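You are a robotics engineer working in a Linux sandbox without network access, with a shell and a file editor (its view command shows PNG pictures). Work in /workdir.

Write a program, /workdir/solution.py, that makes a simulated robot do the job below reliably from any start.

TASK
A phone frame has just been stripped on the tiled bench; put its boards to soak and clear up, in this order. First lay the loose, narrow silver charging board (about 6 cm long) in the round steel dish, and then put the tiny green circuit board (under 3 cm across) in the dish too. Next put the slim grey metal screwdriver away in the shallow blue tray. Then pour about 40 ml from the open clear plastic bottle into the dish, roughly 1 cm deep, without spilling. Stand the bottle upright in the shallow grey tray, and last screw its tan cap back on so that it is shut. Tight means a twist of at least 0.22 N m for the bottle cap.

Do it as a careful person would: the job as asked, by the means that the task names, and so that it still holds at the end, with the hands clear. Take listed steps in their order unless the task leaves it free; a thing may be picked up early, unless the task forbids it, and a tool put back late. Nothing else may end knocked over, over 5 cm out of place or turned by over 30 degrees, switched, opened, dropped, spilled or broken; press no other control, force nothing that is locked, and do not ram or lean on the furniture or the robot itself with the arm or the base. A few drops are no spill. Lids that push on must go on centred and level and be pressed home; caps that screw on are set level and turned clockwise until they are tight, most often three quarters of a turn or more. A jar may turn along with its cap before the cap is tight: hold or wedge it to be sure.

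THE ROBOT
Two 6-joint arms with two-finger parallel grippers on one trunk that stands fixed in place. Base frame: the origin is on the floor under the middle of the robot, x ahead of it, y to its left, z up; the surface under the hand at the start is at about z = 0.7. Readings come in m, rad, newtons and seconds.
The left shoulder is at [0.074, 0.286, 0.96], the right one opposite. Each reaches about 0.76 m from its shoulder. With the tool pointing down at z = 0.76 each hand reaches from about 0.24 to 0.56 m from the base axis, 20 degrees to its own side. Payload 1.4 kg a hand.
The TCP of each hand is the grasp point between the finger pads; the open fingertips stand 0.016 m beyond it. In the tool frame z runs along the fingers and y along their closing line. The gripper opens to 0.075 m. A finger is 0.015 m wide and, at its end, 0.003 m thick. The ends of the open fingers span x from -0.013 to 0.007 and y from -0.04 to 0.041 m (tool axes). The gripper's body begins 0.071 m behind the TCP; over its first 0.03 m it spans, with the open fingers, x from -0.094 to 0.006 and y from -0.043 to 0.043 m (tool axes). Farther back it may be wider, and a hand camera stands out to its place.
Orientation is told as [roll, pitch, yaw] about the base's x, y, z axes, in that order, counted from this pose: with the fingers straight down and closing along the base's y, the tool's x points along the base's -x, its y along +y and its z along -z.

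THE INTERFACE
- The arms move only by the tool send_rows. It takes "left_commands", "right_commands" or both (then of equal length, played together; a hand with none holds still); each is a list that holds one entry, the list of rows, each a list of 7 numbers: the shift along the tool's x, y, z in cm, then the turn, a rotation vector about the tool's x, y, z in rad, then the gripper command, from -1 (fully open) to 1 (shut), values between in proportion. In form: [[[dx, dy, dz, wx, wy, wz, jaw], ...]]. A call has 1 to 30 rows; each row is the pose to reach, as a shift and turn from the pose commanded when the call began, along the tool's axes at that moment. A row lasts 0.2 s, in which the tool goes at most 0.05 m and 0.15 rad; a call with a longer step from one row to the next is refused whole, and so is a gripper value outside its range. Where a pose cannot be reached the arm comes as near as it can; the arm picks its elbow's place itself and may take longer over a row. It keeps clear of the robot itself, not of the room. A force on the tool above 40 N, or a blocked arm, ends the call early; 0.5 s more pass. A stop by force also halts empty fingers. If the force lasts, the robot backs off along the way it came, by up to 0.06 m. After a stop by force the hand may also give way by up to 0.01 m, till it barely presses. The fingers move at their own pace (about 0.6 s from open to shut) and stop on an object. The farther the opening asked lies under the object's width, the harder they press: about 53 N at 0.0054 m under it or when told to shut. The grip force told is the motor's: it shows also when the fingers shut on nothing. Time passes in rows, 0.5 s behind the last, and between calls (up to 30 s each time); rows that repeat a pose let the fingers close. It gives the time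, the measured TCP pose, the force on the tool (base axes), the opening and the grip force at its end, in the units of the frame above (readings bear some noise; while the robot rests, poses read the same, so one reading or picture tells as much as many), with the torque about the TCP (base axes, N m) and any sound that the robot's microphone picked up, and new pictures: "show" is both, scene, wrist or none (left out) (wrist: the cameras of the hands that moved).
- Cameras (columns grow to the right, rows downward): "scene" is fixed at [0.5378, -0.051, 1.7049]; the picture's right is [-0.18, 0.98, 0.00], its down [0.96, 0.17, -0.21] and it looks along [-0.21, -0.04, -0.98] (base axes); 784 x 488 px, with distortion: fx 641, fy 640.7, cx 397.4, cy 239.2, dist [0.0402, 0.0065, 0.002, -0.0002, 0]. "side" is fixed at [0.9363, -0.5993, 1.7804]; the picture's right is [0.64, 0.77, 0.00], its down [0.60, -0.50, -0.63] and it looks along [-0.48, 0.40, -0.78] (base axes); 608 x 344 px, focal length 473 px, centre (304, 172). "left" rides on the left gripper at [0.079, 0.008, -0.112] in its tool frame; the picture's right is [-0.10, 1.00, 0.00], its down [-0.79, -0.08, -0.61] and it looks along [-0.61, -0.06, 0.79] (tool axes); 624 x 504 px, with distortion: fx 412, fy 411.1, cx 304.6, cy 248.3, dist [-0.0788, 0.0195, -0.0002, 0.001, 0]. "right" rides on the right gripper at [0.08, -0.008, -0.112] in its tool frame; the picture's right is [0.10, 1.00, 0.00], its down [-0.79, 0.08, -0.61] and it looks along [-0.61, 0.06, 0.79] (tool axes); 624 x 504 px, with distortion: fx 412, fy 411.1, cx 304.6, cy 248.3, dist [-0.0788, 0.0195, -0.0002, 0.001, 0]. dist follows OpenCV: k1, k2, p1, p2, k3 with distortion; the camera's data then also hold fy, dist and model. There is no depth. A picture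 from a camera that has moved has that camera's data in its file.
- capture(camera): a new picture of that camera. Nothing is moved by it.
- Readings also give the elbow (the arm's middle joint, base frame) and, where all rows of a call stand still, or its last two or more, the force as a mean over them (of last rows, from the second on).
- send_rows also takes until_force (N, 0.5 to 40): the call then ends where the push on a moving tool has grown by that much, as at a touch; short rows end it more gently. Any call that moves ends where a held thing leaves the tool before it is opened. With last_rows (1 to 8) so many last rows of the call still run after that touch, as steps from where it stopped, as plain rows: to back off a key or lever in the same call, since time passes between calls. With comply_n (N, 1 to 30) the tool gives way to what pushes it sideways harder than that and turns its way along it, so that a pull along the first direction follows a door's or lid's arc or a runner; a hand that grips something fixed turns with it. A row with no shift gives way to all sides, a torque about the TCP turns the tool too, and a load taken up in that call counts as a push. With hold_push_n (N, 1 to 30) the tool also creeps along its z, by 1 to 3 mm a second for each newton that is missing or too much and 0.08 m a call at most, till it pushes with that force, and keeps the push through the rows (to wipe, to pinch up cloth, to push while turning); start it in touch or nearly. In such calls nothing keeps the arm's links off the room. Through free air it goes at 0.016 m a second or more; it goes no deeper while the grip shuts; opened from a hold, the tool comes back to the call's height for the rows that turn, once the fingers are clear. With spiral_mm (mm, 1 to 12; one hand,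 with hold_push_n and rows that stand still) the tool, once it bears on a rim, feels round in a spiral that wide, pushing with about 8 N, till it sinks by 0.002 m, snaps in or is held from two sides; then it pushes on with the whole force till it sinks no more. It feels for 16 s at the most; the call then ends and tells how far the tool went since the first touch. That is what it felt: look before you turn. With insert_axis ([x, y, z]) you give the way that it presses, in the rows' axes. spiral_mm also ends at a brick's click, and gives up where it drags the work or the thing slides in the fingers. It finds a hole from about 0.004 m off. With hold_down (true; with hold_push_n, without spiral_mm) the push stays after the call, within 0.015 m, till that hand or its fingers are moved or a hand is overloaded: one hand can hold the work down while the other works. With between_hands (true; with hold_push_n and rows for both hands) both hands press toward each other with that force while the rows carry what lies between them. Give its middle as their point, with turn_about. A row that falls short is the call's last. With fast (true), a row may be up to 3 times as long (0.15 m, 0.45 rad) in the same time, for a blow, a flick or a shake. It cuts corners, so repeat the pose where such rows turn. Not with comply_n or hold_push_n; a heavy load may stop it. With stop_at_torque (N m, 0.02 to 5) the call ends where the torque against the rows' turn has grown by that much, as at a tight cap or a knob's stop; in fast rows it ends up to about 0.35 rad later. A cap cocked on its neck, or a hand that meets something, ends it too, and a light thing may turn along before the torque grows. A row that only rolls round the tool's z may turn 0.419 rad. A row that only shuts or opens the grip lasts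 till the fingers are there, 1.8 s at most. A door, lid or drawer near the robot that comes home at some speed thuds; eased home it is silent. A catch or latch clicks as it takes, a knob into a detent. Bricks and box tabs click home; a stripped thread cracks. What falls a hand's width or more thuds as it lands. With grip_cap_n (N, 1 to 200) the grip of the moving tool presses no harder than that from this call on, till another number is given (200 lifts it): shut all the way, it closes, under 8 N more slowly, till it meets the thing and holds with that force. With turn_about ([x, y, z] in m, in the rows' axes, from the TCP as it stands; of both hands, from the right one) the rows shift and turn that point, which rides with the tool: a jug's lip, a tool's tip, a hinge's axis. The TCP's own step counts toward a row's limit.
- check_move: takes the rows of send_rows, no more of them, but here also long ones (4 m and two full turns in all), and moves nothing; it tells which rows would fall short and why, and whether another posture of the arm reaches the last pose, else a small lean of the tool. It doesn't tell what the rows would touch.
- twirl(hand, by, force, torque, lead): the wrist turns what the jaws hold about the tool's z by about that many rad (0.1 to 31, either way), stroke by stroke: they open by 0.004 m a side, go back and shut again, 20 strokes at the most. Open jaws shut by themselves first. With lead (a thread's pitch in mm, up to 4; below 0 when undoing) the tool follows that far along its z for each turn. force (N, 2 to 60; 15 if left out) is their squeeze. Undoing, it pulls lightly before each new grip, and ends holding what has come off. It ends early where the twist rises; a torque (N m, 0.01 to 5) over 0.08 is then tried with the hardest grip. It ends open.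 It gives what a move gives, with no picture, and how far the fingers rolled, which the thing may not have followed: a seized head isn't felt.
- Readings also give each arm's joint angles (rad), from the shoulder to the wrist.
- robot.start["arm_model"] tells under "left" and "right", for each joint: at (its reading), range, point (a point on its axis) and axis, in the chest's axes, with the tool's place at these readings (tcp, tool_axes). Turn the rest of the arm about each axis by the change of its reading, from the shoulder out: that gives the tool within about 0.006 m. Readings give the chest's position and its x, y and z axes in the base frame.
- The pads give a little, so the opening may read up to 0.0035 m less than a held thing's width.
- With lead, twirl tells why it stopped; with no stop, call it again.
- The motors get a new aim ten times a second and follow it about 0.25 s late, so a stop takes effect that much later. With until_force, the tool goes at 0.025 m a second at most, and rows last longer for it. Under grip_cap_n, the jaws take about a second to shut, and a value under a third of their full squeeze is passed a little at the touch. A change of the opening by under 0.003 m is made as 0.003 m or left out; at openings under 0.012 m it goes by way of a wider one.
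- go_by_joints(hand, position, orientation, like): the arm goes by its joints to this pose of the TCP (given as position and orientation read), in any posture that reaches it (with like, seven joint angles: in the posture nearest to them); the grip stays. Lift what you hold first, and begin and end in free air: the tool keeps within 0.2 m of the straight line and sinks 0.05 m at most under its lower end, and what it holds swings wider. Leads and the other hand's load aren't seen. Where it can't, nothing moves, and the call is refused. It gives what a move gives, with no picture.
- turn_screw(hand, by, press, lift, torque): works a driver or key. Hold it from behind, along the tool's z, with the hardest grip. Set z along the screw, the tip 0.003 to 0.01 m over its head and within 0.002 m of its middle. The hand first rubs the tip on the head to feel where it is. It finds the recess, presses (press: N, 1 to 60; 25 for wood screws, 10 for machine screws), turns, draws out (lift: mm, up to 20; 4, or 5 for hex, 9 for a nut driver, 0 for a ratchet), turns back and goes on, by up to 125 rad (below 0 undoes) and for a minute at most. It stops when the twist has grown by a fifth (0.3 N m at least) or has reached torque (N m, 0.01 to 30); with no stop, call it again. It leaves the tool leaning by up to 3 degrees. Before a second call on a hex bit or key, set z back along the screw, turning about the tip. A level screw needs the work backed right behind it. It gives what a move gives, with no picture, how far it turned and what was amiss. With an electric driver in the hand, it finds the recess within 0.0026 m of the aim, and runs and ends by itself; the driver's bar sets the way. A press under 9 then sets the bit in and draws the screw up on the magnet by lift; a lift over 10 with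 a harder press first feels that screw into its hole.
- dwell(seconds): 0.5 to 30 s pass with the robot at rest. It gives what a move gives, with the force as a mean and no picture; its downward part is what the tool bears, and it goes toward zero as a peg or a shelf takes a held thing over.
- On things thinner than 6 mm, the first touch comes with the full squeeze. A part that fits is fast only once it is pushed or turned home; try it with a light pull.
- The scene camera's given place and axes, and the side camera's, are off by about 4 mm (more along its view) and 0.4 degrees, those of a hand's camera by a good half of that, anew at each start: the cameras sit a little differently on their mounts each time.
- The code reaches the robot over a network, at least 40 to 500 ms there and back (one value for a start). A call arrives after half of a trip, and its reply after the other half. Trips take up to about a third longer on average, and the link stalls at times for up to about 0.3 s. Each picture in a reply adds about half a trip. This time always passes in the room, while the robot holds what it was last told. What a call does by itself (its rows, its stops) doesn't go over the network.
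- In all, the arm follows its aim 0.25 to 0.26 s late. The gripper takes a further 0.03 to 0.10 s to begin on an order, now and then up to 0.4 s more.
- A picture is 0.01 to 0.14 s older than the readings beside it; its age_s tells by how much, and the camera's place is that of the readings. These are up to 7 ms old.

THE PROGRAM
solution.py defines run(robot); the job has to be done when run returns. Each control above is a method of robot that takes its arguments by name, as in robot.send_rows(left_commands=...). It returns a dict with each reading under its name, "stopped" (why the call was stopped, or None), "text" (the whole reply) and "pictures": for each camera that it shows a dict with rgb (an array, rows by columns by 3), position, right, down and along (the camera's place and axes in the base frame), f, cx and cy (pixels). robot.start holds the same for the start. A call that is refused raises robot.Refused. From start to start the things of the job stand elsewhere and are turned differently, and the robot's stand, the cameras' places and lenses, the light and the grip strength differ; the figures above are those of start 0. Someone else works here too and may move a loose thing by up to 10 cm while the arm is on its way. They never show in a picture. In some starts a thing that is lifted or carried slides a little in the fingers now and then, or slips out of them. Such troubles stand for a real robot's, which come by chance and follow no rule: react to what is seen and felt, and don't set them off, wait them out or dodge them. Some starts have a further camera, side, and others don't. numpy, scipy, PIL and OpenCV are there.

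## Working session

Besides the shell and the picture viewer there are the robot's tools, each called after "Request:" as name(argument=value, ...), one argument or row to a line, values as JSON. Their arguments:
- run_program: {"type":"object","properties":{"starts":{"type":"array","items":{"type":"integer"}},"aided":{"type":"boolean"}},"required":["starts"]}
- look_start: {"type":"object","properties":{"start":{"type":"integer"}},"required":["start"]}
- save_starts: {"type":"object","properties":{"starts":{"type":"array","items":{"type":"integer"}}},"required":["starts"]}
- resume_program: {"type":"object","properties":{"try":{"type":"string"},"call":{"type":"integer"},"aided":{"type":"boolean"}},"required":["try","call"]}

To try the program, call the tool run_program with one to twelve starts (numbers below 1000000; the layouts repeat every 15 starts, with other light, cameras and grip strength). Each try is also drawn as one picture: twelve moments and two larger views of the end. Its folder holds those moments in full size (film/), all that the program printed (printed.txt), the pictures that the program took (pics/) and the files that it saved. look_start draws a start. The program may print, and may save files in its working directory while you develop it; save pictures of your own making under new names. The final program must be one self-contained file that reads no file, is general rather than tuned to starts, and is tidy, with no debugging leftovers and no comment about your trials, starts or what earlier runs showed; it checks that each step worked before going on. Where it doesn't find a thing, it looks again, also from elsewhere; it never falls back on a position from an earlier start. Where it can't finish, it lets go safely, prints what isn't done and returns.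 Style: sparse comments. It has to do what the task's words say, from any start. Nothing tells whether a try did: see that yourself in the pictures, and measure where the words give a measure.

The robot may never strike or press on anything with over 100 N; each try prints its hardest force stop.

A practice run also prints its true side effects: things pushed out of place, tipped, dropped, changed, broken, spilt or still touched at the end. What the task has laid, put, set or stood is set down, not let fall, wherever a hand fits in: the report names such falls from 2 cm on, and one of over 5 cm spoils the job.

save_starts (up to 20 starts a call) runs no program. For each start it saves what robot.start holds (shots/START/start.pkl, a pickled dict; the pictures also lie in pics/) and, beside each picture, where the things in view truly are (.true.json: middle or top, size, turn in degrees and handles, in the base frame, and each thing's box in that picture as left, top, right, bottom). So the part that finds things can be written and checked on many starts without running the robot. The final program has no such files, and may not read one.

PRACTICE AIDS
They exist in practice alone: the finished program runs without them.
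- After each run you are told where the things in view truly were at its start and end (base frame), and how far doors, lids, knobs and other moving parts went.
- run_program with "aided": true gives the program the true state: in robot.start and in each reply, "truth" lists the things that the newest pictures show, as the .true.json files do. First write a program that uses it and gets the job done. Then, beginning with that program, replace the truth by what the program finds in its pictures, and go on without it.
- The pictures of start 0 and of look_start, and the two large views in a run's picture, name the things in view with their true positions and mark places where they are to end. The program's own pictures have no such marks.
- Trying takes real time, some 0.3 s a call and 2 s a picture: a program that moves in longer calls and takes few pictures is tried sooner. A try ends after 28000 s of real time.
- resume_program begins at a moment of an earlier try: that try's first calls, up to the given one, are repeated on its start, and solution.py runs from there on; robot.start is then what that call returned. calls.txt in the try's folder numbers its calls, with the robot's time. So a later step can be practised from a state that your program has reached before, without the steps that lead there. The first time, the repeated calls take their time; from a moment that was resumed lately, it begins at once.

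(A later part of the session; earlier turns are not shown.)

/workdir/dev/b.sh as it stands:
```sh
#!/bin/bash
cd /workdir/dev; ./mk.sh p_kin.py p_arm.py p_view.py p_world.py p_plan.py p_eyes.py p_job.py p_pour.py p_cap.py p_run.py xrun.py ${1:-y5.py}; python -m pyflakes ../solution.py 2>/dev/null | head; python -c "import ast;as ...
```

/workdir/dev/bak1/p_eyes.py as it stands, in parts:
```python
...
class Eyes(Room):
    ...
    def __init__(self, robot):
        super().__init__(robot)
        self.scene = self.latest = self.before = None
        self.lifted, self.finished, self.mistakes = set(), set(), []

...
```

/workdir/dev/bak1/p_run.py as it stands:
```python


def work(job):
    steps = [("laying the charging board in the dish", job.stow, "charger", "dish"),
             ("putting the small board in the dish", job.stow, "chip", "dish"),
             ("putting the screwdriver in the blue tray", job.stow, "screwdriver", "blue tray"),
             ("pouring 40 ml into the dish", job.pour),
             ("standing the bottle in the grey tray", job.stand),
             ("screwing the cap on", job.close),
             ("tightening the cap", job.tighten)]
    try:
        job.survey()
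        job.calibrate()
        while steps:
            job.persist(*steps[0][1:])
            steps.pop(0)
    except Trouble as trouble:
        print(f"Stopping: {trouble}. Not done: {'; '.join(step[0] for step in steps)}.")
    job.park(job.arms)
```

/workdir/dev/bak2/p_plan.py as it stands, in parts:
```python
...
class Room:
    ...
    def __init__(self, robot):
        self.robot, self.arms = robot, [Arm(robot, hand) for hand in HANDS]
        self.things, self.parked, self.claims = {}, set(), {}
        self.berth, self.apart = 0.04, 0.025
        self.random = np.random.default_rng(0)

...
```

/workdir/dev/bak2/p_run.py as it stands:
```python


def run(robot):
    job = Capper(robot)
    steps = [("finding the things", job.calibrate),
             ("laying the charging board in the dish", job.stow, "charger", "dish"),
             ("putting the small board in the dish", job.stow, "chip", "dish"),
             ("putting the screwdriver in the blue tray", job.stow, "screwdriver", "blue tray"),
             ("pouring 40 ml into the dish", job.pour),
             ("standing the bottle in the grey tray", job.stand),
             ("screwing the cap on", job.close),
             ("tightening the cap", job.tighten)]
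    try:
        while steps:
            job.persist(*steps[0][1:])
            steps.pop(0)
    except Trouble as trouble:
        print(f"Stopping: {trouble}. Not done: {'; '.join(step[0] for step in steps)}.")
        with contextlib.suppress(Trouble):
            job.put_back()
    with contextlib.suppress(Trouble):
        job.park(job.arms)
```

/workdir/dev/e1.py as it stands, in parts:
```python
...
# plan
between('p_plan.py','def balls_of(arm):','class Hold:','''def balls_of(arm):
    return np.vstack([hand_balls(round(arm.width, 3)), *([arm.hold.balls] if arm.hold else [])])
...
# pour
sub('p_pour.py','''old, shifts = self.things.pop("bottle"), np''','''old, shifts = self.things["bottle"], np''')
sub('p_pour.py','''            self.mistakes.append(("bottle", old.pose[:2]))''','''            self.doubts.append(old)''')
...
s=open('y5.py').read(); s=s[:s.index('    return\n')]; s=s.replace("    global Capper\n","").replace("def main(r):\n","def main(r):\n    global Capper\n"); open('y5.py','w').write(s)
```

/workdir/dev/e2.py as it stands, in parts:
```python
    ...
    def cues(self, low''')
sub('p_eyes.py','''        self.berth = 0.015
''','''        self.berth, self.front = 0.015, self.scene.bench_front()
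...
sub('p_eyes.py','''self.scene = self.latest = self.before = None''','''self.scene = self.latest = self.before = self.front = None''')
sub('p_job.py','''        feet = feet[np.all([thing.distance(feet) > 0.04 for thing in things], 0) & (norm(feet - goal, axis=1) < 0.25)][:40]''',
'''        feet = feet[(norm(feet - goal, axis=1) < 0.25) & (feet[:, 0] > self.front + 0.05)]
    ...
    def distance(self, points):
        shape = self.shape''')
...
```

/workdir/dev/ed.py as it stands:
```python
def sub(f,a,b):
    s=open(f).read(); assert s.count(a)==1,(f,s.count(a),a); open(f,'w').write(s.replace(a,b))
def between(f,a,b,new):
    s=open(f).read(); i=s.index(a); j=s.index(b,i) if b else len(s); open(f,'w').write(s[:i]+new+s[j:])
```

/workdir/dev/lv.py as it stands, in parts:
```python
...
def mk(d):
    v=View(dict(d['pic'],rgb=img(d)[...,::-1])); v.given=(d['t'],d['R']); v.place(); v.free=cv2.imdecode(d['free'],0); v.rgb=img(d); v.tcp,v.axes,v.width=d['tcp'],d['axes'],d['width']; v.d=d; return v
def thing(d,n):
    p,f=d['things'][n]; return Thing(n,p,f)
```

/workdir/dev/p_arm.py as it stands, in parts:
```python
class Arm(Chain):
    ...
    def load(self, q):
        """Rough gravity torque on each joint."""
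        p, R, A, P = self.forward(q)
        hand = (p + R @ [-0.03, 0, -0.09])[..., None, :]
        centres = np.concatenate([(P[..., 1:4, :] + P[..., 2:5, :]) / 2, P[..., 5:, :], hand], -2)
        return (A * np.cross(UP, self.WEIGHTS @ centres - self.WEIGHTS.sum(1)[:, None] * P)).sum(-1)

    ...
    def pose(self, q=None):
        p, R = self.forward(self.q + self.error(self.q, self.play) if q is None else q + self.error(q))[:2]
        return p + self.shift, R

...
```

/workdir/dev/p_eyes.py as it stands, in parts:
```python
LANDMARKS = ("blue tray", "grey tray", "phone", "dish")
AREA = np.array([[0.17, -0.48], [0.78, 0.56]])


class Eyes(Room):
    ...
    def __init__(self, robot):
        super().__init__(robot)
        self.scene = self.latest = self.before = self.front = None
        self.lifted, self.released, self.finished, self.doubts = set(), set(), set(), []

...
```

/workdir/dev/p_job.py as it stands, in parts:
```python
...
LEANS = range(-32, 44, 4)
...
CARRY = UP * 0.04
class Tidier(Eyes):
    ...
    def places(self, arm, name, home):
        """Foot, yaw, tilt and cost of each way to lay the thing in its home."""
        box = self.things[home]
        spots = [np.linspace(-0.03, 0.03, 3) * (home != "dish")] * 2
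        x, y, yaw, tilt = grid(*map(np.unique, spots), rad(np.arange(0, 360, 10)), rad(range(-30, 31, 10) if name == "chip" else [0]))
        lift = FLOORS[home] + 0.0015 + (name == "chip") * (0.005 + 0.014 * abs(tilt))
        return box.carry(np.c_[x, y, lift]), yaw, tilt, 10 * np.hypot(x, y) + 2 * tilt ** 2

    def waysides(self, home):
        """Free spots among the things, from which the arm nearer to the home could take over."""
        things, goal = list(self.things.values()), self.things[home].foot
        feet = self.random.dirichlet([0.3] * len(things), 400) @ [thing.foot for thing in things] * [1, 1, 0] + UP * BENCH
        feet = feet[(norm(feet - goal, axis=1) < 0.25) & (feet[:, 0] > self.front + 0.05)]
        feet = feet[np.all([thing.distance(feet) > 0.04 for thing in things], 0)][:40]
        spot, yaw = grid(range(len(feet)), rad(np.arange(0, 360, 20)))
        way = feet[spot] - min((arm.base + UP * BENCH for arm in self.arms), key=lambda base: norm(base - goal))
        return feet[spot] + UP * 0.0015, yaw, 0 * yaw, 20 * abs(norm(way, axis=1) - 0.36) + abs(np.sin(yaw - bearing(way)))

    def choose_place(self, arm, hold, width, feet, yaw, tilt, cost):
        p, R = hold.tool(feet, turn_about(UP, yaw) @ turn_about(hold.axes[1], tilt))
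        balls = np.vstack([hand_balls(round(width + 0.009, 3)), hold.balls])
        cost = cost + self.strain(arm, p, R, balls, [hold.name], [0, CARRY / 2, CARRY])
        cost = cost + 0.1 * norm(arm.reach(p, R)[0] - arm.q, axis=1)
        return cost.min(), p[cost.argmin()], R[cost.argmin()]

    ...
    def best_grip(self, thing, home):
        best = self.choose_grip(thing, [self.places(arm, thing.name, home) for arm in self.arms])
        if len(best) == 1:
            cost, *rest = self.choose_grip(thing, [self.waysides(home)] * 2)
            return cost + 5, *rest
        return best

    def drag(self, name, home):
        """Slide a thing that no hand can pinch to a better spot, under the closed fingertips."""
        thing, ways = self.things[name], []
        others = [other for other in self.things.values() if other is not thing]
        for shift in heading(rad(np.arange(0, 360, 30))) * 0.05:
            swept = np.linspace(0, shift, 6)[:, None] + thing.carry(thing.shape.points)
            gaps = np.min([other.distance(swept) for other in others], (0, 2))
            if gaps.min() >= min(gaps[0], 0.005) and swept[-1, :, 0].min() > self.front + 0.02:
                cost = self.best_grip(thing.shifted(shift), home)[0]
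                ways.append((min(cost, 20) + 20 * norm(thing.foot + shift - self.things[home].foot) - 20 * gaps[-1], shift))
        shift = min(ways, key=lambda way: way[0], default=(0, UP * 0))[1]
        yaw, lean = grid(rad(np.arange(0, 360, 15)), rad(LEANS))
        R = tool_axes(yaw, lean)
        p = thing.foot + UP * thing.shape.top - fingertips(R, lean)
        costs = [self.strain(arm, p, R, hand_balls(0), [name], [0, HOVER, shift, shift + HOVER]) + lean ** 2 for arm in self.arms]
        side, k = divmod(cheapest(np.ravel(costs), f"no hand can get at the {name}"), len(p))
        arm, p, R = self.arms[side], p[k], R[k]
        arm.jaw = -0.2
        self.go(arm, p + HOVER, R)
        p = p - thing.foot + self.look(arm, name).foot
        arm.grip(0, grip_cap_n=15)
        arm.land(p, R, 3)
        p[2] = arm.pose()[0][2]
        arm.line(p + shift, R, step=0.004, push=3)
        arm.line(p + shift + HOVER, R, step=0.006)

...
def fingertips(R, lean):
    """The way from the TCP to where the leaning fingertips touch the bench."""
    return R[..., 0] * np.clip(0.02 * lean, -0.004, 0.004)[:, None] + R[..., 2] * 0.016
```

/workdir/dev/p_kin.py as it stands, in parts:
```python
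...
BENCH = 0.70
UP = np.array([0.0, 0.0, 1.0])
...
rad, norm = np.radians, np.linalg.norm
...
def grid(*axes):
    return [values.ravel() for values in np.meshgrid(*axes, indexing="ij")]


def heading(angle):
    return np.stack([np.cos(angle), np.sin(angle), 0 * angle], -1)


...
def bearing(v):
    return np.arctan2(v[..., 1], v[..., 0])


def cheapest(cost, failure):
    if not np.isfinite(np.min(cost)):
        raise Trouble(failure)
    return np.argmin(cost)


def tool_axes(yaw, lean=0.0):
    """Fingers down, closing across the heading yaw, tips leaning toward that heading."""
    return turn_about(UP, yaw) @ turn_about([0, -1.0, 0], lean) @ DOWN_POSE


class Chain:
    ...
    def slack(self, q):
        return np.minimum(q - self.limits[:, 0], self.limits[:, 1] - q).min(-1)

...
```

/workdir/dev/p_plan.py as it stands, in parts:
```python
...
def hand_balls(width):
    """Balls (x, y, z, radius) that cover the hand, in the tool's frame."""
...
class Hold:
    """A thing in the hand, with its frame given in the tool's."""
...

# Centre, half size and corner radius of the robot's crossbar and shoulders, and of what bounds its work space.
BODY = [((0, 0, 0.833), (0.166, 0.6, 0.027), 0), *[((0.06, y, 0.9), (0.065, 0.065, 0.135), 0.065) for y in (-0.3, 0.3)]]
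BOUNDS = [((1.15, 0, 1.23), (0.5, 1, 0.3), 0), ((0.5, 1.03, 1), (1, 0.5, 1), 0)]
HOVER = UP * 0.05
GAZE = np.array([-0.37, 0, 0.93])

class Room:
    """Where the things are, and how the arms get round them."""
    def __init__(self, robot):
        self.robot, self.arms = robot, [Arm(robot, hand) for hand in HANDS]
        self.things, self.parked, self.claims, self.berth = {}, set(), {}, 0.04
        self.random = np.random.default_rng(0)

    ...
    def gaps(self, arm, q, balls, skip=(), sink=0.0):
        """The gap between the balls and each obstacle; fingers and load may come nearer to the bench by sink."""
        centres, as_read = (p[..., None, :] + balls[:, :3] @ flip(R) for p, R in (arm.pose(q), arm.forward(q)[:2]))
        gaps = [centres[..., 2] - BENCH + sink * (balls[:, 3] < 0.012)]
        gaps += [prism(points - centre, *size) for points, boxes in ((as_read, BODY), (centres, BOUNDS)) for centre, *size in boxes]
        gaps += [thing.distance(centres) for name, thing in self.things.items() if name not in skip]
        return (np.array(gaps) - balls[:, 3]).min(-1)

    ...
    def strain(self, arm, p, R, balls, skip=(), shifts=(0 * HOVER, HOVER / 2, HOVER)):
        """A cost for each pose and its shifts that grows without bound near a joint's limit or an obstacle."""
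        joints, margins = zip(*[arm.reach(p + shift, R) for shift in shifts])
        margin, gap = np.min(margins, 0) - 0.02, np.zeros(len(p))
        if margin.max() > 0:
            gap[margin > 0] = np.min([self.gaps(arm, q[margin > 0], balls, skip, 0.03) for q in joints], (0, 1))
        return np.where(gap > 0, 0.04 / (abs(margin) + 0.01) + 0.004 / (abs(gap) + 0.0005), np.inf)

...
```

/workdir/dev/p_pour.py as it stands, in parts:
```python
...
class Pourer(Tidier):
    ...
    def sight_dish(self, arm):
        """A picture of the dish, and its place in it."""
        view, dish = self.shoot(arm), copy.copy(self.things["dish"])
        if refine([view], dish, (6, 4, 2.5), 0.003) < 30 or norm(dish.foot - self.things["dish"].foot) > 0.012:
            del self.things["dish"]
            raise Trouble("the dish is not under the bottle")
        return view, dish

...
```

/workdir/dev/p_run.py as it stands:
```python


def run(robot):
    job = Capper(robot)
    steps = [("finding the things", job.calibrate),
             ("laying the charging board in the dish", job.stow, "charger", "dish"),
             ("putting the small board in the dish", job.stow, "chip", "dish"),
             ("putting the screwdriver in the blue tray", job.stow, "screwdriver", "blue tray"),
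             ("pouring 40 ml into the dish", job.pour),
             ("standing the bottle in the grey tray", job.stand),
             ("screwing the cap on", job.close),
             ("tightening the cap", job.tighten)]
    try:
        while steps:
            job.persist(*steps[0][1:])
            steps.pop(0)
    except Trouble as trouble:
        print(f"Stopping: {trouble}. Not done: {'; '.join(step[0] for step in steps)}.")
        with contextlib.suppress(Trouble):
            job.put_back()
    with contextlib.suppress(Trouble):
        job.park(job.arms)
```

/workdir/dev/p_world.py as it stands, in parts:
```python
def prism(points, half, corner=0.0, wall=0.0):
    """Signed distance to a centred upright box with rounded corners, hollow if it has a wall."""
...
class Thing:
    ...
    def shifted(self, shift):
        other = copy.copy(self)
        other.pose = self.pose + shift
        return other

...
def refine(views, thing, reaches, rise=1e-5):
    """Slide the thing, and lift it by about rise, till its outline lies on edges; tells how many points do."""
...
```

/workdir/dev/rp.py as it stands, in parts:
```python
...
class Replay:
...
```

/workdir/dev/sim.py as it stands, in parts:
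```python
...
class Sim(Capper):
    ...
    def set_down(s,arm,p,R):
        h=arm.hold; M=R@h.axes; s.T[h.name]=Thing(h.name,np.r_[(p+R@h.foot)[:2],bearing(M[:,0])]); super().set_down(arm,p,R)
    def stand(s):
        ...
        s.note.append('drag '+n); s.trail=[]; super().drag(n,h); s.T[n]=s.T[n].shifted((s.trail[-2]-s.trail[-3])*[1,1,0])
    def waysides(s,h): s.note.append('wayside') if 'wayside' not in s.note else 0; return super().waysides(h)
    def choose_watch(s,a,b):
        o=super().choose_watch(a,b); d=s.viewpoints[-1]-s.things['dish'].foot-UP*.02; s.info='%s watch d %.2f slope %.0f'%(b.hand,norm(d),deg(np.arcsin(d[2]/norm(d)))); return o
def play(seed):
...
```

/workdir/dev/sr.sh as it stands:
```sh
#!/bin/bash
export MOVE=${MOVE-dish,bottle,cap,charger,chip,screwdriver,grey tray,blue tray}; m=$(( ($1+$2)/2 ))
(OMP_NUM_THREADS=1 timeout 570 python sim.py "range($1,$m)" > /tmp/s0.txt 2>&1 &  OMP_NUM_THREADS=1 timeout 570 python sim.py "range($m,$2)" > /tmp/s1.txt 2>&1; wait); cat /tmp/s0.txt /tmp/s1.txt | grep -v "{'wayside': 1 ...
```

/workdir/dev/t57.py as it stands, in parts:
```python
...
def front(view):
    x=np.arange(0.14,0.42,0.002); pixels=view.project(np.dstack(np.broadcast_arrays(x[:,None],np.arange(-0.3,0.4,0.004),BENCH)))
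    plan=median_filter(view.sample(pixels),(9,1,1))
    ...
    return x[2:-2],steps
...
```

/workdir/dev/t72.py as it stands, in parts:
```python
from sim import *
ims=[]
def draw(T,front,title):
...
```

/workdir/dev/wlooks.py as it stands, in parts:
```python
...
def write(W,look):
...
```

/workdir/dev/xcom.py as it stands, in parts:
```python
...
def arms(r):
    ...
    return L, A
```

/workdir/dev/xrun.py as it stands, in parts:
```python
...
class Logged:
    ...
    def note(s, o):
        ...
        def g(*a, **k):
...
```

View /tmp/a.png

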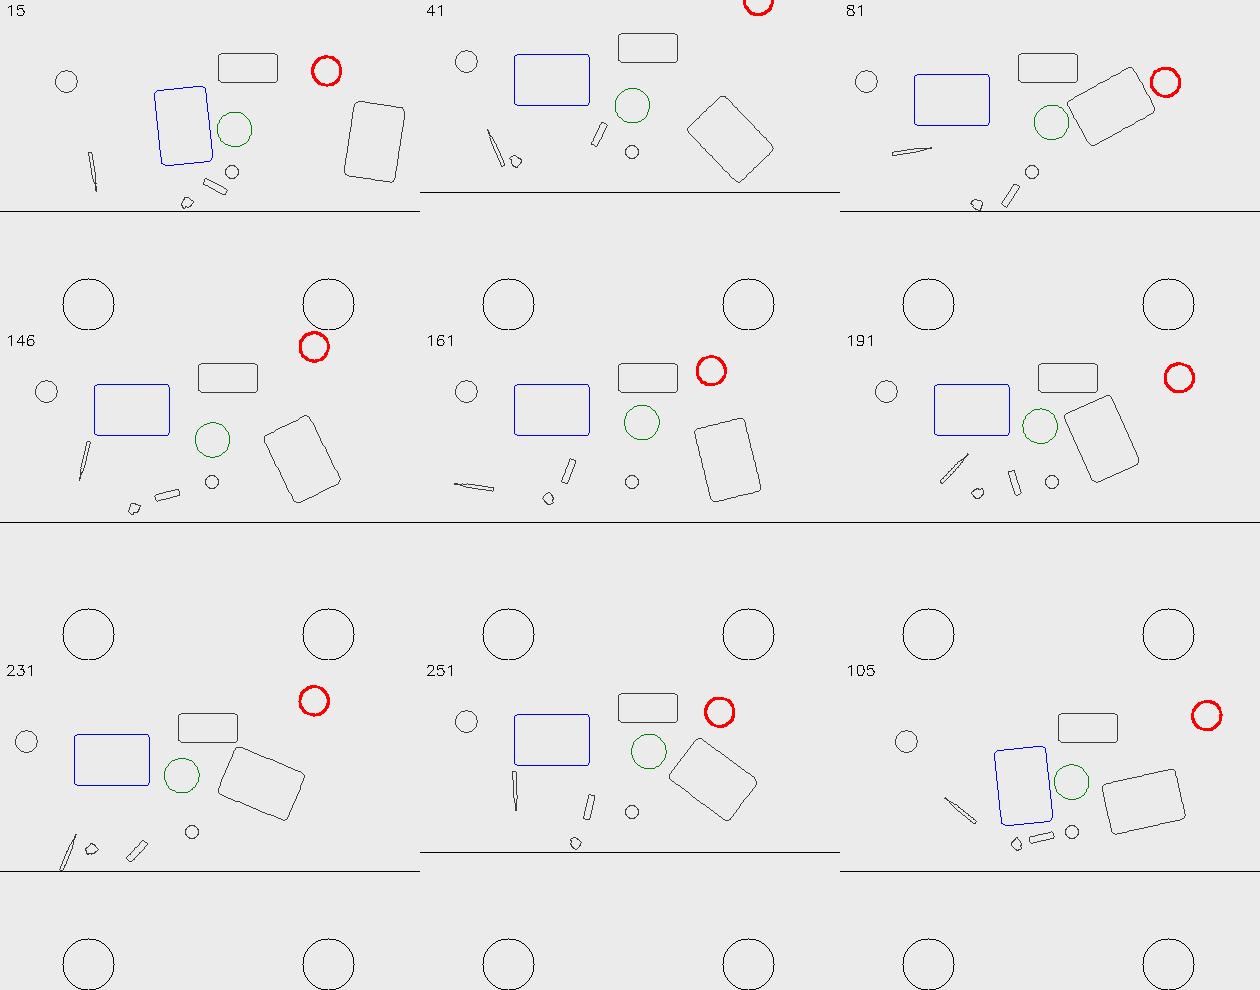

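```bash
cd /workdir/dev; cat > t73.py <<'E'
import pickle,glob,os,numpy as np
for d in sorted(glob.glob('/workdir/runs/0[345]*')):
    if not os.path.exists(d+'/calls.pkl'): continue
    C=pickle.load(open(d+'/calls.pkl','rb')); last={}; out=[]
    for i,(n,k,o) in enumerate(C,1):
        if n!='capture': continue
        for t in o.get('truth',[]) or []:
            if 'centre' not in t: continue
            c=np.array(t['centre']); nm=t['name']
            if nm in last and nm in('alcohol bottle','blue board tray','grey scrap tray','bottle cap','charging board','small circuit board','grey precision screwdriver','steel alcohol dish','stripped phone frame','empty red can'):
                j,p=last[nm]
                if .03<np.linalg.norm(c-p)<.105 and abs(c[2]-p[2])<.0015: out.append('%s %d-%d %s>%s'%(nm[-7:],j,i,p[:2].round(2).tolist(),c[:2].round(2).tolist()))
            last[nm]=i,c
    if out: print(d[-12:],out)
E
python t73.py | cut -c1-260; ls -d /workdir/runs/0[345]* | wc -l
```

```text
s/030_start2 ['t board 152-154 [0.36, 0.25]>[0.43, 0.23]']
037_start217 ['g board 43-52 [0.25, 0.15]>[0.3, 0.13]', 't board 72-80 [0.38, 0.21]>[0.33, 0.19]']
038_start217 ['t board 95-103 [0.38, 0.21]>[0.36, 0.17]', 't board 137-141 [0.3, 0.19]>[0.27, 0.22]', 't board 170-174 [0.29, 0.17]>[0.26, 0.18]', 't board 231-235 [0.27, 0.16]>[0.29, 0.14]', 't board 253-257 [0.3, 0.14]>[0.27, 0.13]', 't board 281-285 [0.31, 
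040_start219 ['t board 81-83 [0.33, 0.28]>[0.35, 0.22]', 't board 90-93 [0.35, 0.22]>[0.37, 0.19]']
041_start217 ['g board 41-43 [0.25, 0.15]>[0.32, 0.11]']
041_start219 ['t board 442-445 [0.34, 0.37]>[0.3, 0.39]']
042_start217 ['wdriver 62-64 [0.23, 0.28]>[0.32, 0.26]', 't board 106-110 [0.3, 0.18]>[0.27, 0.17]', 't board 218-222 [0.29, 0.16]>[0.26, 0.17]', 't board 284-288 [0.31, 0.18]>[0.28, 0.19]']
042_start219 ['t board 159-163 [0.37, 0.38]>[0.44, 0.44]', 't board 167-177 [0.44, 0.44]>[0.42, 0.41]', 't board 179-187 [0.42, 0.41]>[0.39, 0.4]', 't board 369-373 [0.39, 0.38]>[0.44, 0.42]', 't board 388-397 [0.44, 0.44]>[0.43, 0.42]', 't board 475-479 [0.37
047_start236 ['t board 64-72 [0.53, 0.18]>[0.43, 0.2]']
047_start237 ['t board 60-71 [0.21, 0.14]>[0.25, 0.14]']
048_start235 [' bottle 216-232 [0.38, -0.02]>[0.41, -0.06]', 'tle cap 216-232 [0.38, -0.02]>[0.41, -0.06]']
052_start248 ['t board 103-112 [0.32, 0.33]>[0.27, 0.41]']
052_start251 ['t board 59-70 [0.53, 0.18]>[0.49, 0.17]']
055_start245 ['t board 85-94 [0.25, 0.1]>[0.28, 0.13]']
056_start247 ['t board 62-71 [0.38, 0.21]>[0.33, 0.27]']
056_start252 ['t board 62-72 [0.21, 0.14]>[0.25, 0.14]']
056_start253 ['t board 61-63 [0.35, 0.1]>[0.41, 0.07]', 't board 65-76 [0.41, 0.07]>[0.41, 0.03]']
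056_start254 ['t board 59-70 [0.46, 0.1]>[0.43, 0.13]', 't board 95-103 [0.44, 0.12]>[0.41, 0.1]']
56
```

```bash
cd /workdir/dev; cat > t74.py <<'E'
from sim import *
import sim
f=Room.route
def route(s,arm,goal,skip=()):
    try: return f(s,arm,goal,skip)
    except Trouble:
        tb=sys.exc_info()[2].tb_next.tb_frame.f_locals; k=tb['cost'].argmin(); G=np.maximum(tb['wanted']-tb['gaps'],0)[:,k]
        names=['bench','bar','sh1','sh2','bound1','bound2']+list(s.things)+['arm']
        sys.stdout.write(str((sys._getframe(2).f_code.co_name,arm.hand,{names[i]:(round(g.max()*1e3),int(g.argmax()),round(tb['gaps'][i,k,0]*1e3),round(tb['gaps'][i,k,-1]*1e3)) for i,g in enumerate(G) if g.max()>0},arm.pose()[0],arm.pose(goal)[0],arm.slack(tb['ways'][k]).round(2)))+'\n'); raise
Room.route=route
for seed in eval(sys.argv[1]): play(seed)
E
export MOVE=dish,bottle,cap,charger,chip,screwdriver,"grey tray","blue tray"; OMP_NUM_THREADS=1 python t74.py "[161,105]" | cut -c1-300
```

```text
('prepare_pour', 'right', {'bench': (3, 11, 34, 77), 'bound1': (11, 9, -6, 38), 'dish': (11, 19, 60, 84)}, array([ 0.6803, -0.1929,  0.8088]), array([0.5446, 0.0381, 0.8431]), array([0.92, 0.95, 1.11, 0.72]))
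('prepare_pour', 'right', {'bench': (15, 11, 34, 77), 'bound1': (12, 8, -6, 38), 'phone': (12, 9, 43, 150), 'dish': (18, 15, 60, 84)}, array([ 0.6803, -0.1929,  0.8088]), array([0.5446, 0.0381, 0.8431]), array([0.92, 1.04, 1.01, 0.72]))
('prepare_pour', 'right', {'bench': (17, 11, 34, 77), 'bound1': (17, 17, -6, 38), 'phone': (13, 10, 43, 150), 'dish': (17, 18, 60, 84)}, array([ 0.6803, -0.1929,  0.8088]), array([0.5446, 0.0381, 0.8431]), array([0.92, 1.03, 1.07, 0.72]))
('prepare_pour', 'right', {'bench': (10, 11, 34, 77), 'bound1': (14, 16, -6, 38), 'phone': (14, 14, 43, 150), 'blue tray': (13, 21, 219, 62), 'dish': (16, 15, 60, 84)}, array([ 0.6803, -0.1929,  0.8088]), array([0.5446, 0.0381, 0.8431]), array([0.92, 0.87, 0.89, 0.72]))
('prepare_pour', 'right', {'bench': (14, 11, 34, 77), 'bound1': (16, 19, -6, 38), 'phone': (14, 9, 43, 150), 'dish': (17, 18, 60, 84)}, array([ 0.6803, -0.1929,  0.8088]), array([0.5446, 0.0381, 0.8431]), array([0.92, 1.01, 1.03, 0.72]))
('prepare_pour', 'right', {'bench': (10, 18, 34, 77), 'bound1': (13, 13, -6, 38), 'dish': (17, 20, 60, 84)}, array([ 0.6803, -0.1929,  0.8088]), array([0.5446, 0.0381, 0.8431]), array([0.92, 1.02, 0.99, 0.72]))
('prepare_pour', 'right', {'bench': (15, 11, 34, 77), 'bound1': (17, 17, -6, 38), 'phone': (16, 11, 43, 150), 'dish': (17, 15, 60, 84)}, array([ 0.6803, -0.1929,  0.8088]), array([0.5446, 0.0381, 0.8431]), array([0.92, 1.01, 0.98, 0.72]))
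('prepare_pour', 'right', {'bound1': (9, 6, -6, 38), 'dish': (9, 13, 60, 84)}, array([ 0.6803, -0.1929,  0.8088]), array([0.5446, 0.0381, 0.8431]), array([0.92, 1.13, 0.84, 0.72]))
('prepare_pour', 'right', {'bench': (13, 11, 34, 77), 'bound1': (13, 9, 26, 41)}, array([ 0.6405, -0.3924,  0.8089]), array([ 0.5579, -0.1297,  0.8452]), array([0.89, 1.14, 0.9 , 0.43]))
```

```bash
cd /workdir/dev; python - <<'E'
from ed import *
sub('p_plan.py',"and of what bounds its work space.","and of what bounds its work space, from the bench's front.")
sub('p_plan.py',"BOUNDS = [((1.15, 0, 1.23), (0.5, 1, 0.3), 0), ((0.5, 1.03, 1), (1, 0.5, 1), 0)]","BOUNDS = [((0.96, 0, 1.23), (0.5, 1, 0.3), 0), ((0.3, 1.03, 1), (1, 0.5, 1), 0)]")
sub('p_plan.py',"""        gaps += [prism(points - centre, *size) for points, boxes in ((as_read, BODY), (centres, BOUNDS)) for centre, *size in boxes]
""","""        gaps += [prism(as_read - centre, *size) for centre, *size in BODY]
        gaps += [prism(centres - [self.front, 0, 0] - centre, *size) for centre, *size in BOUNDS]
""")
sub('p_plan.py',"self.things, self.parked, self.claims, self.berth = {}, set(), {}, 0.04","self.things, self.parked, self.claims = {}, set(), {}\n        self.berth, self.front = 0.04, AREA[0, 0]")
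sub('p_plan.py',"HOVER = UP * 0.05\n","AREA = np.array([[0.17, -0.48], [0.78, 0.56]])\nHOVER = UP * 0.05\n")
sub('p_eyes.py',"AREA = np.array([[0.17, -0.48], [0.78, 0.56]])\n","")
sub('p_eyes.py',"self.scene = self.latest = self.before = self.front = None","self.scene = self.latest = self.before = None")
E
cat > t75.py <<'E'
from rp import *
r=Replay('056_start247')
for n in (128,135):
    d=r.V[n]; v=mk(d); t=thing(r.V[110],'dish'); u=copy.copy(t); print(n,refine([v],u,(6,4,2.5),.003),(u.foot-t.foot)*1e3)
    c=[]
    for a in range(0,360,30):
      for m in (.03,.06,.1):
        w=t.shifted(heading(rad(a))*m); u=copy.copy(w); k=refine([v],u,(6,4,2.5),.003); c.append(k*(norm(u.foot-w.foot)<.012))
    print(sorted(c)[-6:])
for run_ in sorted(glob.glob('/workdir/runs/05[256]*')):
    r=Replay(os.path.basename(run_)); i=[i for i,(n,k,o) in enumerate(r.C) if n=='check_move'][-1]
    d=[d for m,d in r.V.items() if m<=i][-1]; v=mk(d); t=thing([e for m,e in r.V.items() if m<=i and e['tag']=='scene' and 'dish' in e['things']][-1],'dish'); u=copy.copy(t); k0=refine([v],u,(6,4,2.5),.003); s0=((u.foot-t.foot)*1e3).round()
    c=[]
    for a in range(0,360,45):
      for m in (.06,.1):
        w=t.shifted(heading(rad(a))*m); u=copy.copy(w); k=refine([v],u,(6,4,2.5),.003); c.append(int(k*(norm(u.foot-w.foot)<.012)))
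    print(run_[-12:],k0,s0,sorted(c)[-3:])
E
OMP_NUM_THREADS=1 timeout 300 python t75.py; MOVE=bottle,cap,charger,chip,screwdriver ./sr.sh 300 500
```

```text
128 55 [ 1.9171 -3.0808 -0.6506]
[np.int64(29), np.int64(30), np.int64(30), np.int64(34), np.int64(37), np.int64(42)]
135 67 [-0.5942 -1.5468  0.7549]
[np.int64(20), np.int64(21), np.int64(22), np.int64(25), np.int64(25), np.int64(28)]
052_start242 64 [-2.  1. -0.] [30, 33, 35]
052_start248 66 [-1.  2.  2.] [26, 34, 35]
052_start250 58 [-2.  2.  1.] [21, 26, 28]
052_start251 58 [ 1.  4. -0.] [24, 27, 29]
055_start240 60 [-3. -0.  2.] [19, 21, 23]
055_start241 67 [1. 0. 1.] [23, 24, 30]
055_start243 67 [ 1. -4.  1.] [23, 23, 25]
055_start245 65 [-1. -2. -1.] [21, 22, 23]
055_start246 64 [-0. -4. -2.] [25, 25, 28]
055_start278 66 [-2.  1.  2.] [21, 28, 37]
056_start247 67 [-1. -2.  1.] [15, 15, 20]
056_start249 57 [1. 3. 1.] [21, 23, 25]
056_start252 54 [-3. -2. -1.] [25, 33, 35]
056_start253 59 [-0. -3.  3.] [30, 31, 43]
056_start254 64 [0. 0. 1.] [18, 21, 24]
056_start259 68 [-2. -2.  0.] [17, 18, 21]
311 7s right 0.34  30 {'drag cap': 7, 'STOP  screwing the cap on; tightening': 1} {}
328 1s  {'drag chip': 8, 'STOP  putting the small board in the ': 1} {}
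401 3s right 0.34  30 {'arrays used as indices must be of integer (or boolean) t': 6, 'drag cap': 2, 'STOP  screwing the cap on; tightening': 1} {}
461 1s  {'no hand can get at the bottle.': 8, 'STOP  pouring 40 ml into the dish; st': 1} {}
476 1s  {'no hand can get at the bottle.': 8, 'STOP  pouring 40 ml into the dish; st': 1} {}
491 7s right 0.34  30 {'drag cap': 6, 'there is no place in reach for the cap.': 1, 'STOP  screwing the cap on; tightening': 1} {}
493 3s right 0.38  30 {'drag chip': 5} {}
391 3s right watch d
496 3s right watch d
```

```bash
cd /workdir/dev; export MOVE=bottle,cap,charger,chip,screwdriver; python t72.py "[311,328,401,491,493,461]" | sed 's/array//g'
```

```text
311 {'dish': ([ 0.54, -0.  ]), 'grey tray': ([ 0.52, -0.23]), 'bottle': ([ 0.7 , -0.19]), 'chip': ([0.37, 0.19])}
328 {'dish': ([ 0.5 , -0.06]), 'grey tray': ([ 0.4 , -0.27]), 'bottle': ([ 0.69, -0.39]), 'chip': ([0.51, 0.  ])}
401 {'dish': ([ 0.59, -0.03]), 'grey tray': ([ 0.51, -0.22]), 'bottle': ([ 0.63, -0.34]), 'chip': ([0.44, 0.17])}
491 {'dish': ([ 0.54, -0.  ]), 'grey tray': ([ 0.49, -0.21]), 'bottle': ([ 0.74, -0.23]), 'chip': ([0.41, 0.2 ])}
493 {'dish': ([ 0.52, -0.07]), 'grey tray': ([ 0.39, -0.23]), 'bottle': ([ 0.68, -0.32]), 'chip': ([0.51, 0.01])}
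461 {'dish': ([ 0.56, -0.02]), 'grey tray': ([ 0.49, -0.23]), 'bottle': ([ 0.79, -0.23]), 'chip': ([0.4 , 0.14])}
```

View /tmp/a.png

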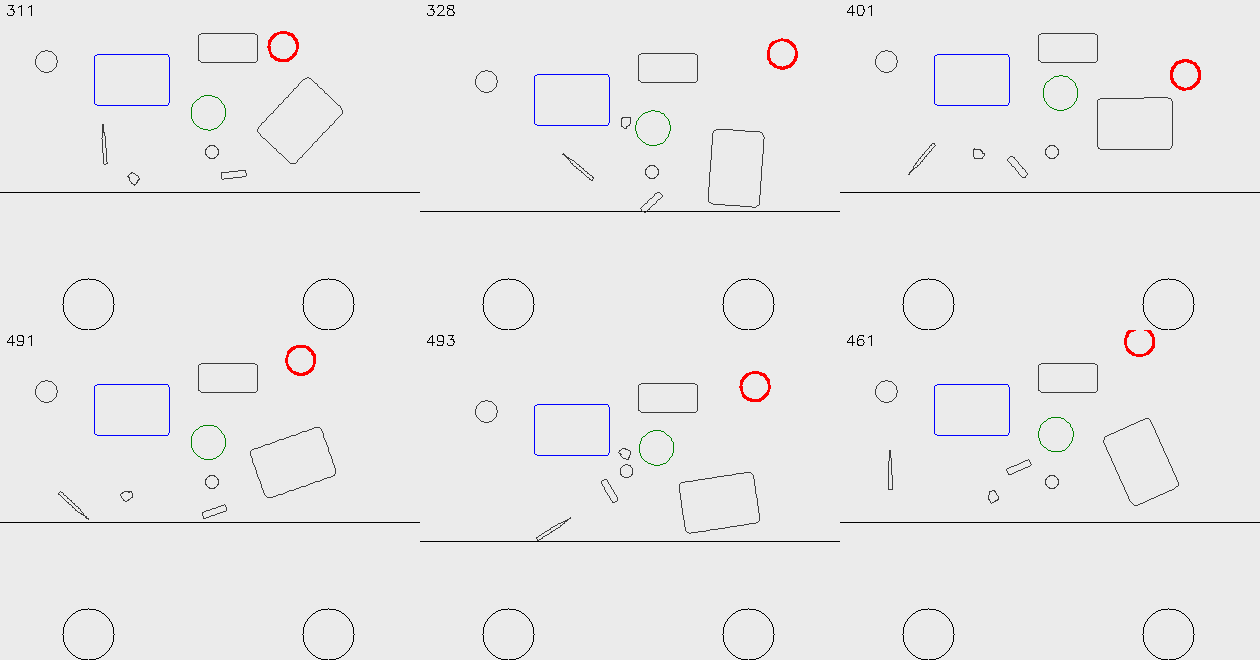

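```bash
cd /workdir/dev; python - <<'E'
from ed import *
sub('p_pour.py','(6, 4, 2.5), 0.003) < 30 or','(6, 4, 2.5), 0.003) < 45 or')
between('p_job.py','        feet = feet[(norm(feet - goal','    def choose_place','''        free = (norm(feet - goal, axis=1) < 0.25) & (feet[:, 0] > self.front + 0.05)
        free &= np.all([thing.distance(feet) > 0.04 for thing in things], 0)
        spot, yaw = grid(np.argsort(~free)[:40], rad(np.arange(0, 360, 20)))
        way = feet[spot] - min((arm.base + UP * BENCH for arm in self.arms), key=lambda base: norm(base - goal))
        cost = 20 * abs(norm(way, axis=1) - 0.36) + abs(np.sin(yaw - bearing(way)))
        return feet[spot] + UP * 0.0015, yaw, 0 * yaw, np.where(free[spot], cost, np.inf)

''')
sub('p_job.py','''        for shift in heading(rad(np.arange(0, 360, 30))) * 0.05:
            swept = np.linspace(0, shift, 6)''','''        for shift in np.vstack([heading(rad(np.arange(0, 360, 30))) * length for length in (0.05, 0.1)]):
            swept = np.linspace(0, shift, 8)''')
sub('p_job.py','''                cost = self.best_grip(thing.shifted(shift), home)[0]
                ways.append((min(cost, 20) + 20''','''                cost = min(self.best_grip(thing.shifted(shift), home)[0], 20) + 60 * norm(shift)
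                ways.append((cost + 20''')
sub('p_job.py','''        shift = min(ways, key=lambda way: way[0], default=(0, UP * 0))[1]
        yaw, lean = grid(rad(np.arange(0, 360, 15)), rad(LEANS))
        R = tool_axes(yaw, lean)
        p = thing.foot + UP * thing.shape.top - fingertips(R, lean)
        costs = [self.strain(arm, p, R, hand_balls(0), [name], [0, HOVER, shift, shift + HOVER]) + lean ** 2 for arm in self.arms]
        side, k = divmod(cheapest(np.ravel(costs), f"no hand can get at the {name}"), len(p))
        arm, p, R = self.arms[side], p[k], R[k]
        arm.jaw = -0.2
''','''        yaw, lean = grid(rad(np.arange(0, 360, 15)), rad(LEANS))
        R = tool_axes(yaw, lean)
        p, costs = thing.foot + UP * thing.shape.top - fingertips(R, lean), [np.inf]
        for _, shift in sorted(ways, key=lambda way: way[0]):
            shifts = [0, HOVER, shift / 2, shift, shift + HOVER]
            costs = [self.strain(arm, p, R, hand_balls(0), [name], shifts) + lean ** 2 for arm in self.arms]
            if np.isfinite(costs).any():
                break
        side, k = divmod(cheapest(np.ravel(costs), f"no hand can get at the {name}"), len(p))
        arm, p, R = self.arms[side], p[k], R[k]
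        arm.jaw = -0.2
''')
E
export MOVE=bottle,cap,charger,chip,screwdriver; ALL=1 OMP_NUM_THREADS=1 python sim.py "[328,493,401,8,11,12]"; ./sr.sh 500 740
```

```text
328 4s right watch d 0.30 slope 30 {'wayside': 1, 'drag chip': 1} {}
493 3s right watch d 0.38 slope 30 {'wayside': 1, 'drag chip': 4} {}
401 6s right watch d 0.34 slope 30 {'wayside': 1, 'drag cap': 7, 'STOP  screwing the cap on; tightening': 1} {}
8 4s right watch d 0.38 slope 30 {'wayside': 1, 'drag charger': 1} {}
11 4s right watch d 0.34 slope 30 {'wayside': 1, 'drag chip': 1} {}
12 4s right watch d 0.34 slope 30 {'wayside': 1, 'drag chip': 1} {}
611 5s right 0.34  30 {'there is no place in reach for the cap.': 8, 'STOP  screwing the cap on; tightening': 1} {}
656 3s  {'drag chip': 1, 'STOP  putting the small board in the ': 1} {}
727 5s right 0.34  30 {'drag chip': 1, 'drag cap': 1} {}
612 5s left watch d 
736 5s left watch d 
```

```bash
cd /workdir/dev; python - <<'E'
from ed import *
sub('p_job.py','''        cost = cost + self.strain(arm, p, R, balls, [hold.name], [0, CARRY / 2, CARRY])
''','''        lift = CARRY / 2 if hold.name == "cap" else CARRY
        cost = cost + self.strain(arm, p, R, balls, [hold.name], [0, lift / 2, lift])
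''')
E
export MOVE=bottle,cap,charger,chip,screwdriver; ALL=1 OMP_NUM_THREADS=1 python sim.py "[311,401,491,611,656]"; python t72.py "[656]"; ./b.sh
```

```text
311 5s right watch d 0.34 slope 30 {} {}
401 3s right watch d 0.34 slope 30 {} {}
491 5s right watch d 0.34 slope 30 {} {}
611 5s right watch d 0.34 slope 30 {} {}
656 3s  {'wayside': 1, 'drag chip': 1, 'STOP  putting the small board in the ': 1} {}
656 {'dish': array([ 0.57, -0.08]), 'grey tray': array([ 0.49, -0.24]), 'bottle': array([ 0.69, -0.25]), 'chip': array([0.56, 0.06])}
```

```bash
cd /workdir/dev; cat > t76.py <<'E'
from sim import *
f=Sim.set_down
def sd(s,arm,p,R): sys.stdout.write('%s %s %s from %s\n'%(arm.hand,arm.hold.name,p.round(3),arm.hold.taken[0].round(3))); f(s,arm,p,R)
Sim.set_down=sd
J,_,_=play(int(sys.argv[1]))
h=Hold(J.T['chip'],J.T['chip'].foot+UP*.016,tool_axes(0.))
for a in J.arms: print(J.choose_place(a,h,.0235,*J.places(a,'chip','dish'))[0])
E
export MOVE=bottle,cap,charger,chip,screwdriver; OMP_NUM_THREADS=1 python t76.py 656
```

```text
left charger [ 0.567 -0.075  0.721] from [0.393 0.182 0.715]
left chip [0.502 0.016 0.717] from [0.522 0.038 0.716]
left chip [0.494 0.05  0.717] from [0.502 0.016 0.716]
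left chip [0.507 0.026 0.717] from [0.494 0.05  0.716]
left chip [0.461 0.033 0.717] from [0.507 0.026 0.716]
left chip [0.446 0.069 0.717] from [0.461 0.033 0.716]
left chip [0.466 0.051 0.717] from [0.446 0.069 0.716]
left chip [0.472 0.06  0.717] from [0.466 0.051 0.716]
inf
0.9427748279293199
```

```bash
cd /workdir/dev; python - <<'E'
from ed import *
between('p_job.py','    def waysides(','    def choose_place','''    def waysides(self, home):
        """Free spots between the arms, from which the one nearer to the home could take over."""
        x, y = grid(self.front + np.arange(0.05, 0.3, 0.02), np.arange(-0.2, 0.21, 0.02))
        feet = np.c_[x, y, 0 * x + BENCH]
        near, far = sorted((arm.base + UP * BENCH for arm in self.arms), key=lambda base: norm(base - self.things[home].foot))
        free = np.all([thing.distance(feet) > 0.04 for thing in self.things.values()], 0) & (norm(feet - far, axis=1) < 0.54)
        cost = np.where(free, 20 * abs(norm(feet - near, axis=1) - 0.36), np.inf)
        spot, yaw = grid(np.argsort(cost)[:40], rad(np.arange(0, 360, 20)))
        return feet[spot] + UP * 0.0015, yaw, 0 * yaw, cost[spot] + abs(np.sin(yaw - bearing(feet[spot] - near)))

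''')
sub('sim.py',"    def waysides(s,h): s.note.append('wayside') if 'wayside' not in s.note else 0; return super().waysides(h)\n","")
sub('sim.py',"        h=arm.hold; M=R@h.axes;","        s.note+=['way '+arm.hold.name]*(sys._getframe(1).f_code.co_name=='fetch'); h=arm.hold; M=R@h.axes;")
sub('sr.sh',"""grep -v "{'wayside': 1, 'drag [a-z]*': [12]} {}\\|{'wayside': 1} {}" ""","""grep -v "{'drag [a-z]*': [12]} {}" """)
E
export MOVE=bottle,cap,charger,chip,screwdriver; OMP_NUM_THREADS=1 python t76.py 656; ./sr.sh 0 260
```

```text
left charger [ 0.567 -0.075  0.721] from [0.393 0.182 0.715]
left chip [ 0.4   -0.116  0.717] from [0.522 0.038 0.716]
right chip [ 0.573 -0.078  0.737] from [ 0.4   -0.116  0.716]
left screwdriver [0.59  0.187 0.72 ] from [0.442 0.329 0.716]
41 1s  {'no hand can get at the bottle.': 8, 'STOP  pouring 40 ml into the dish; st': 1} {}
52 5s left 0.34  30 {'way charger': 1} {}
61 5s right 0.38  30 {'way charger': 1} {}
82 5s right 0.34  30 {'way charger': 1, 'drag chip': 1} {}
109 8s left 0.34  30 {'way cap': 1} {}
121 6s left 0.34  30 {'way charger': 1, 'drag chip': 1} {}
226 5s right 0.34  30 {'way charger': 1, 'drag chip': 1} {}
252 5s right 0.34  30 {'way charger': 1} {}
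121 6s left watch d 
256 4s right watch dTraceback (most recent call last):
  File "/workdir/dev/t76.py", line 6, in <module>
    h=Hold(J.T['chip'],J.T['chip'].foot+UP*.016,tool_axes(0.))
           ~~~^^^^^^^^
KeyError: 'chip'
```

```bash
cd /workdir/dev; ./b.sh
```

```text
(no output)
```

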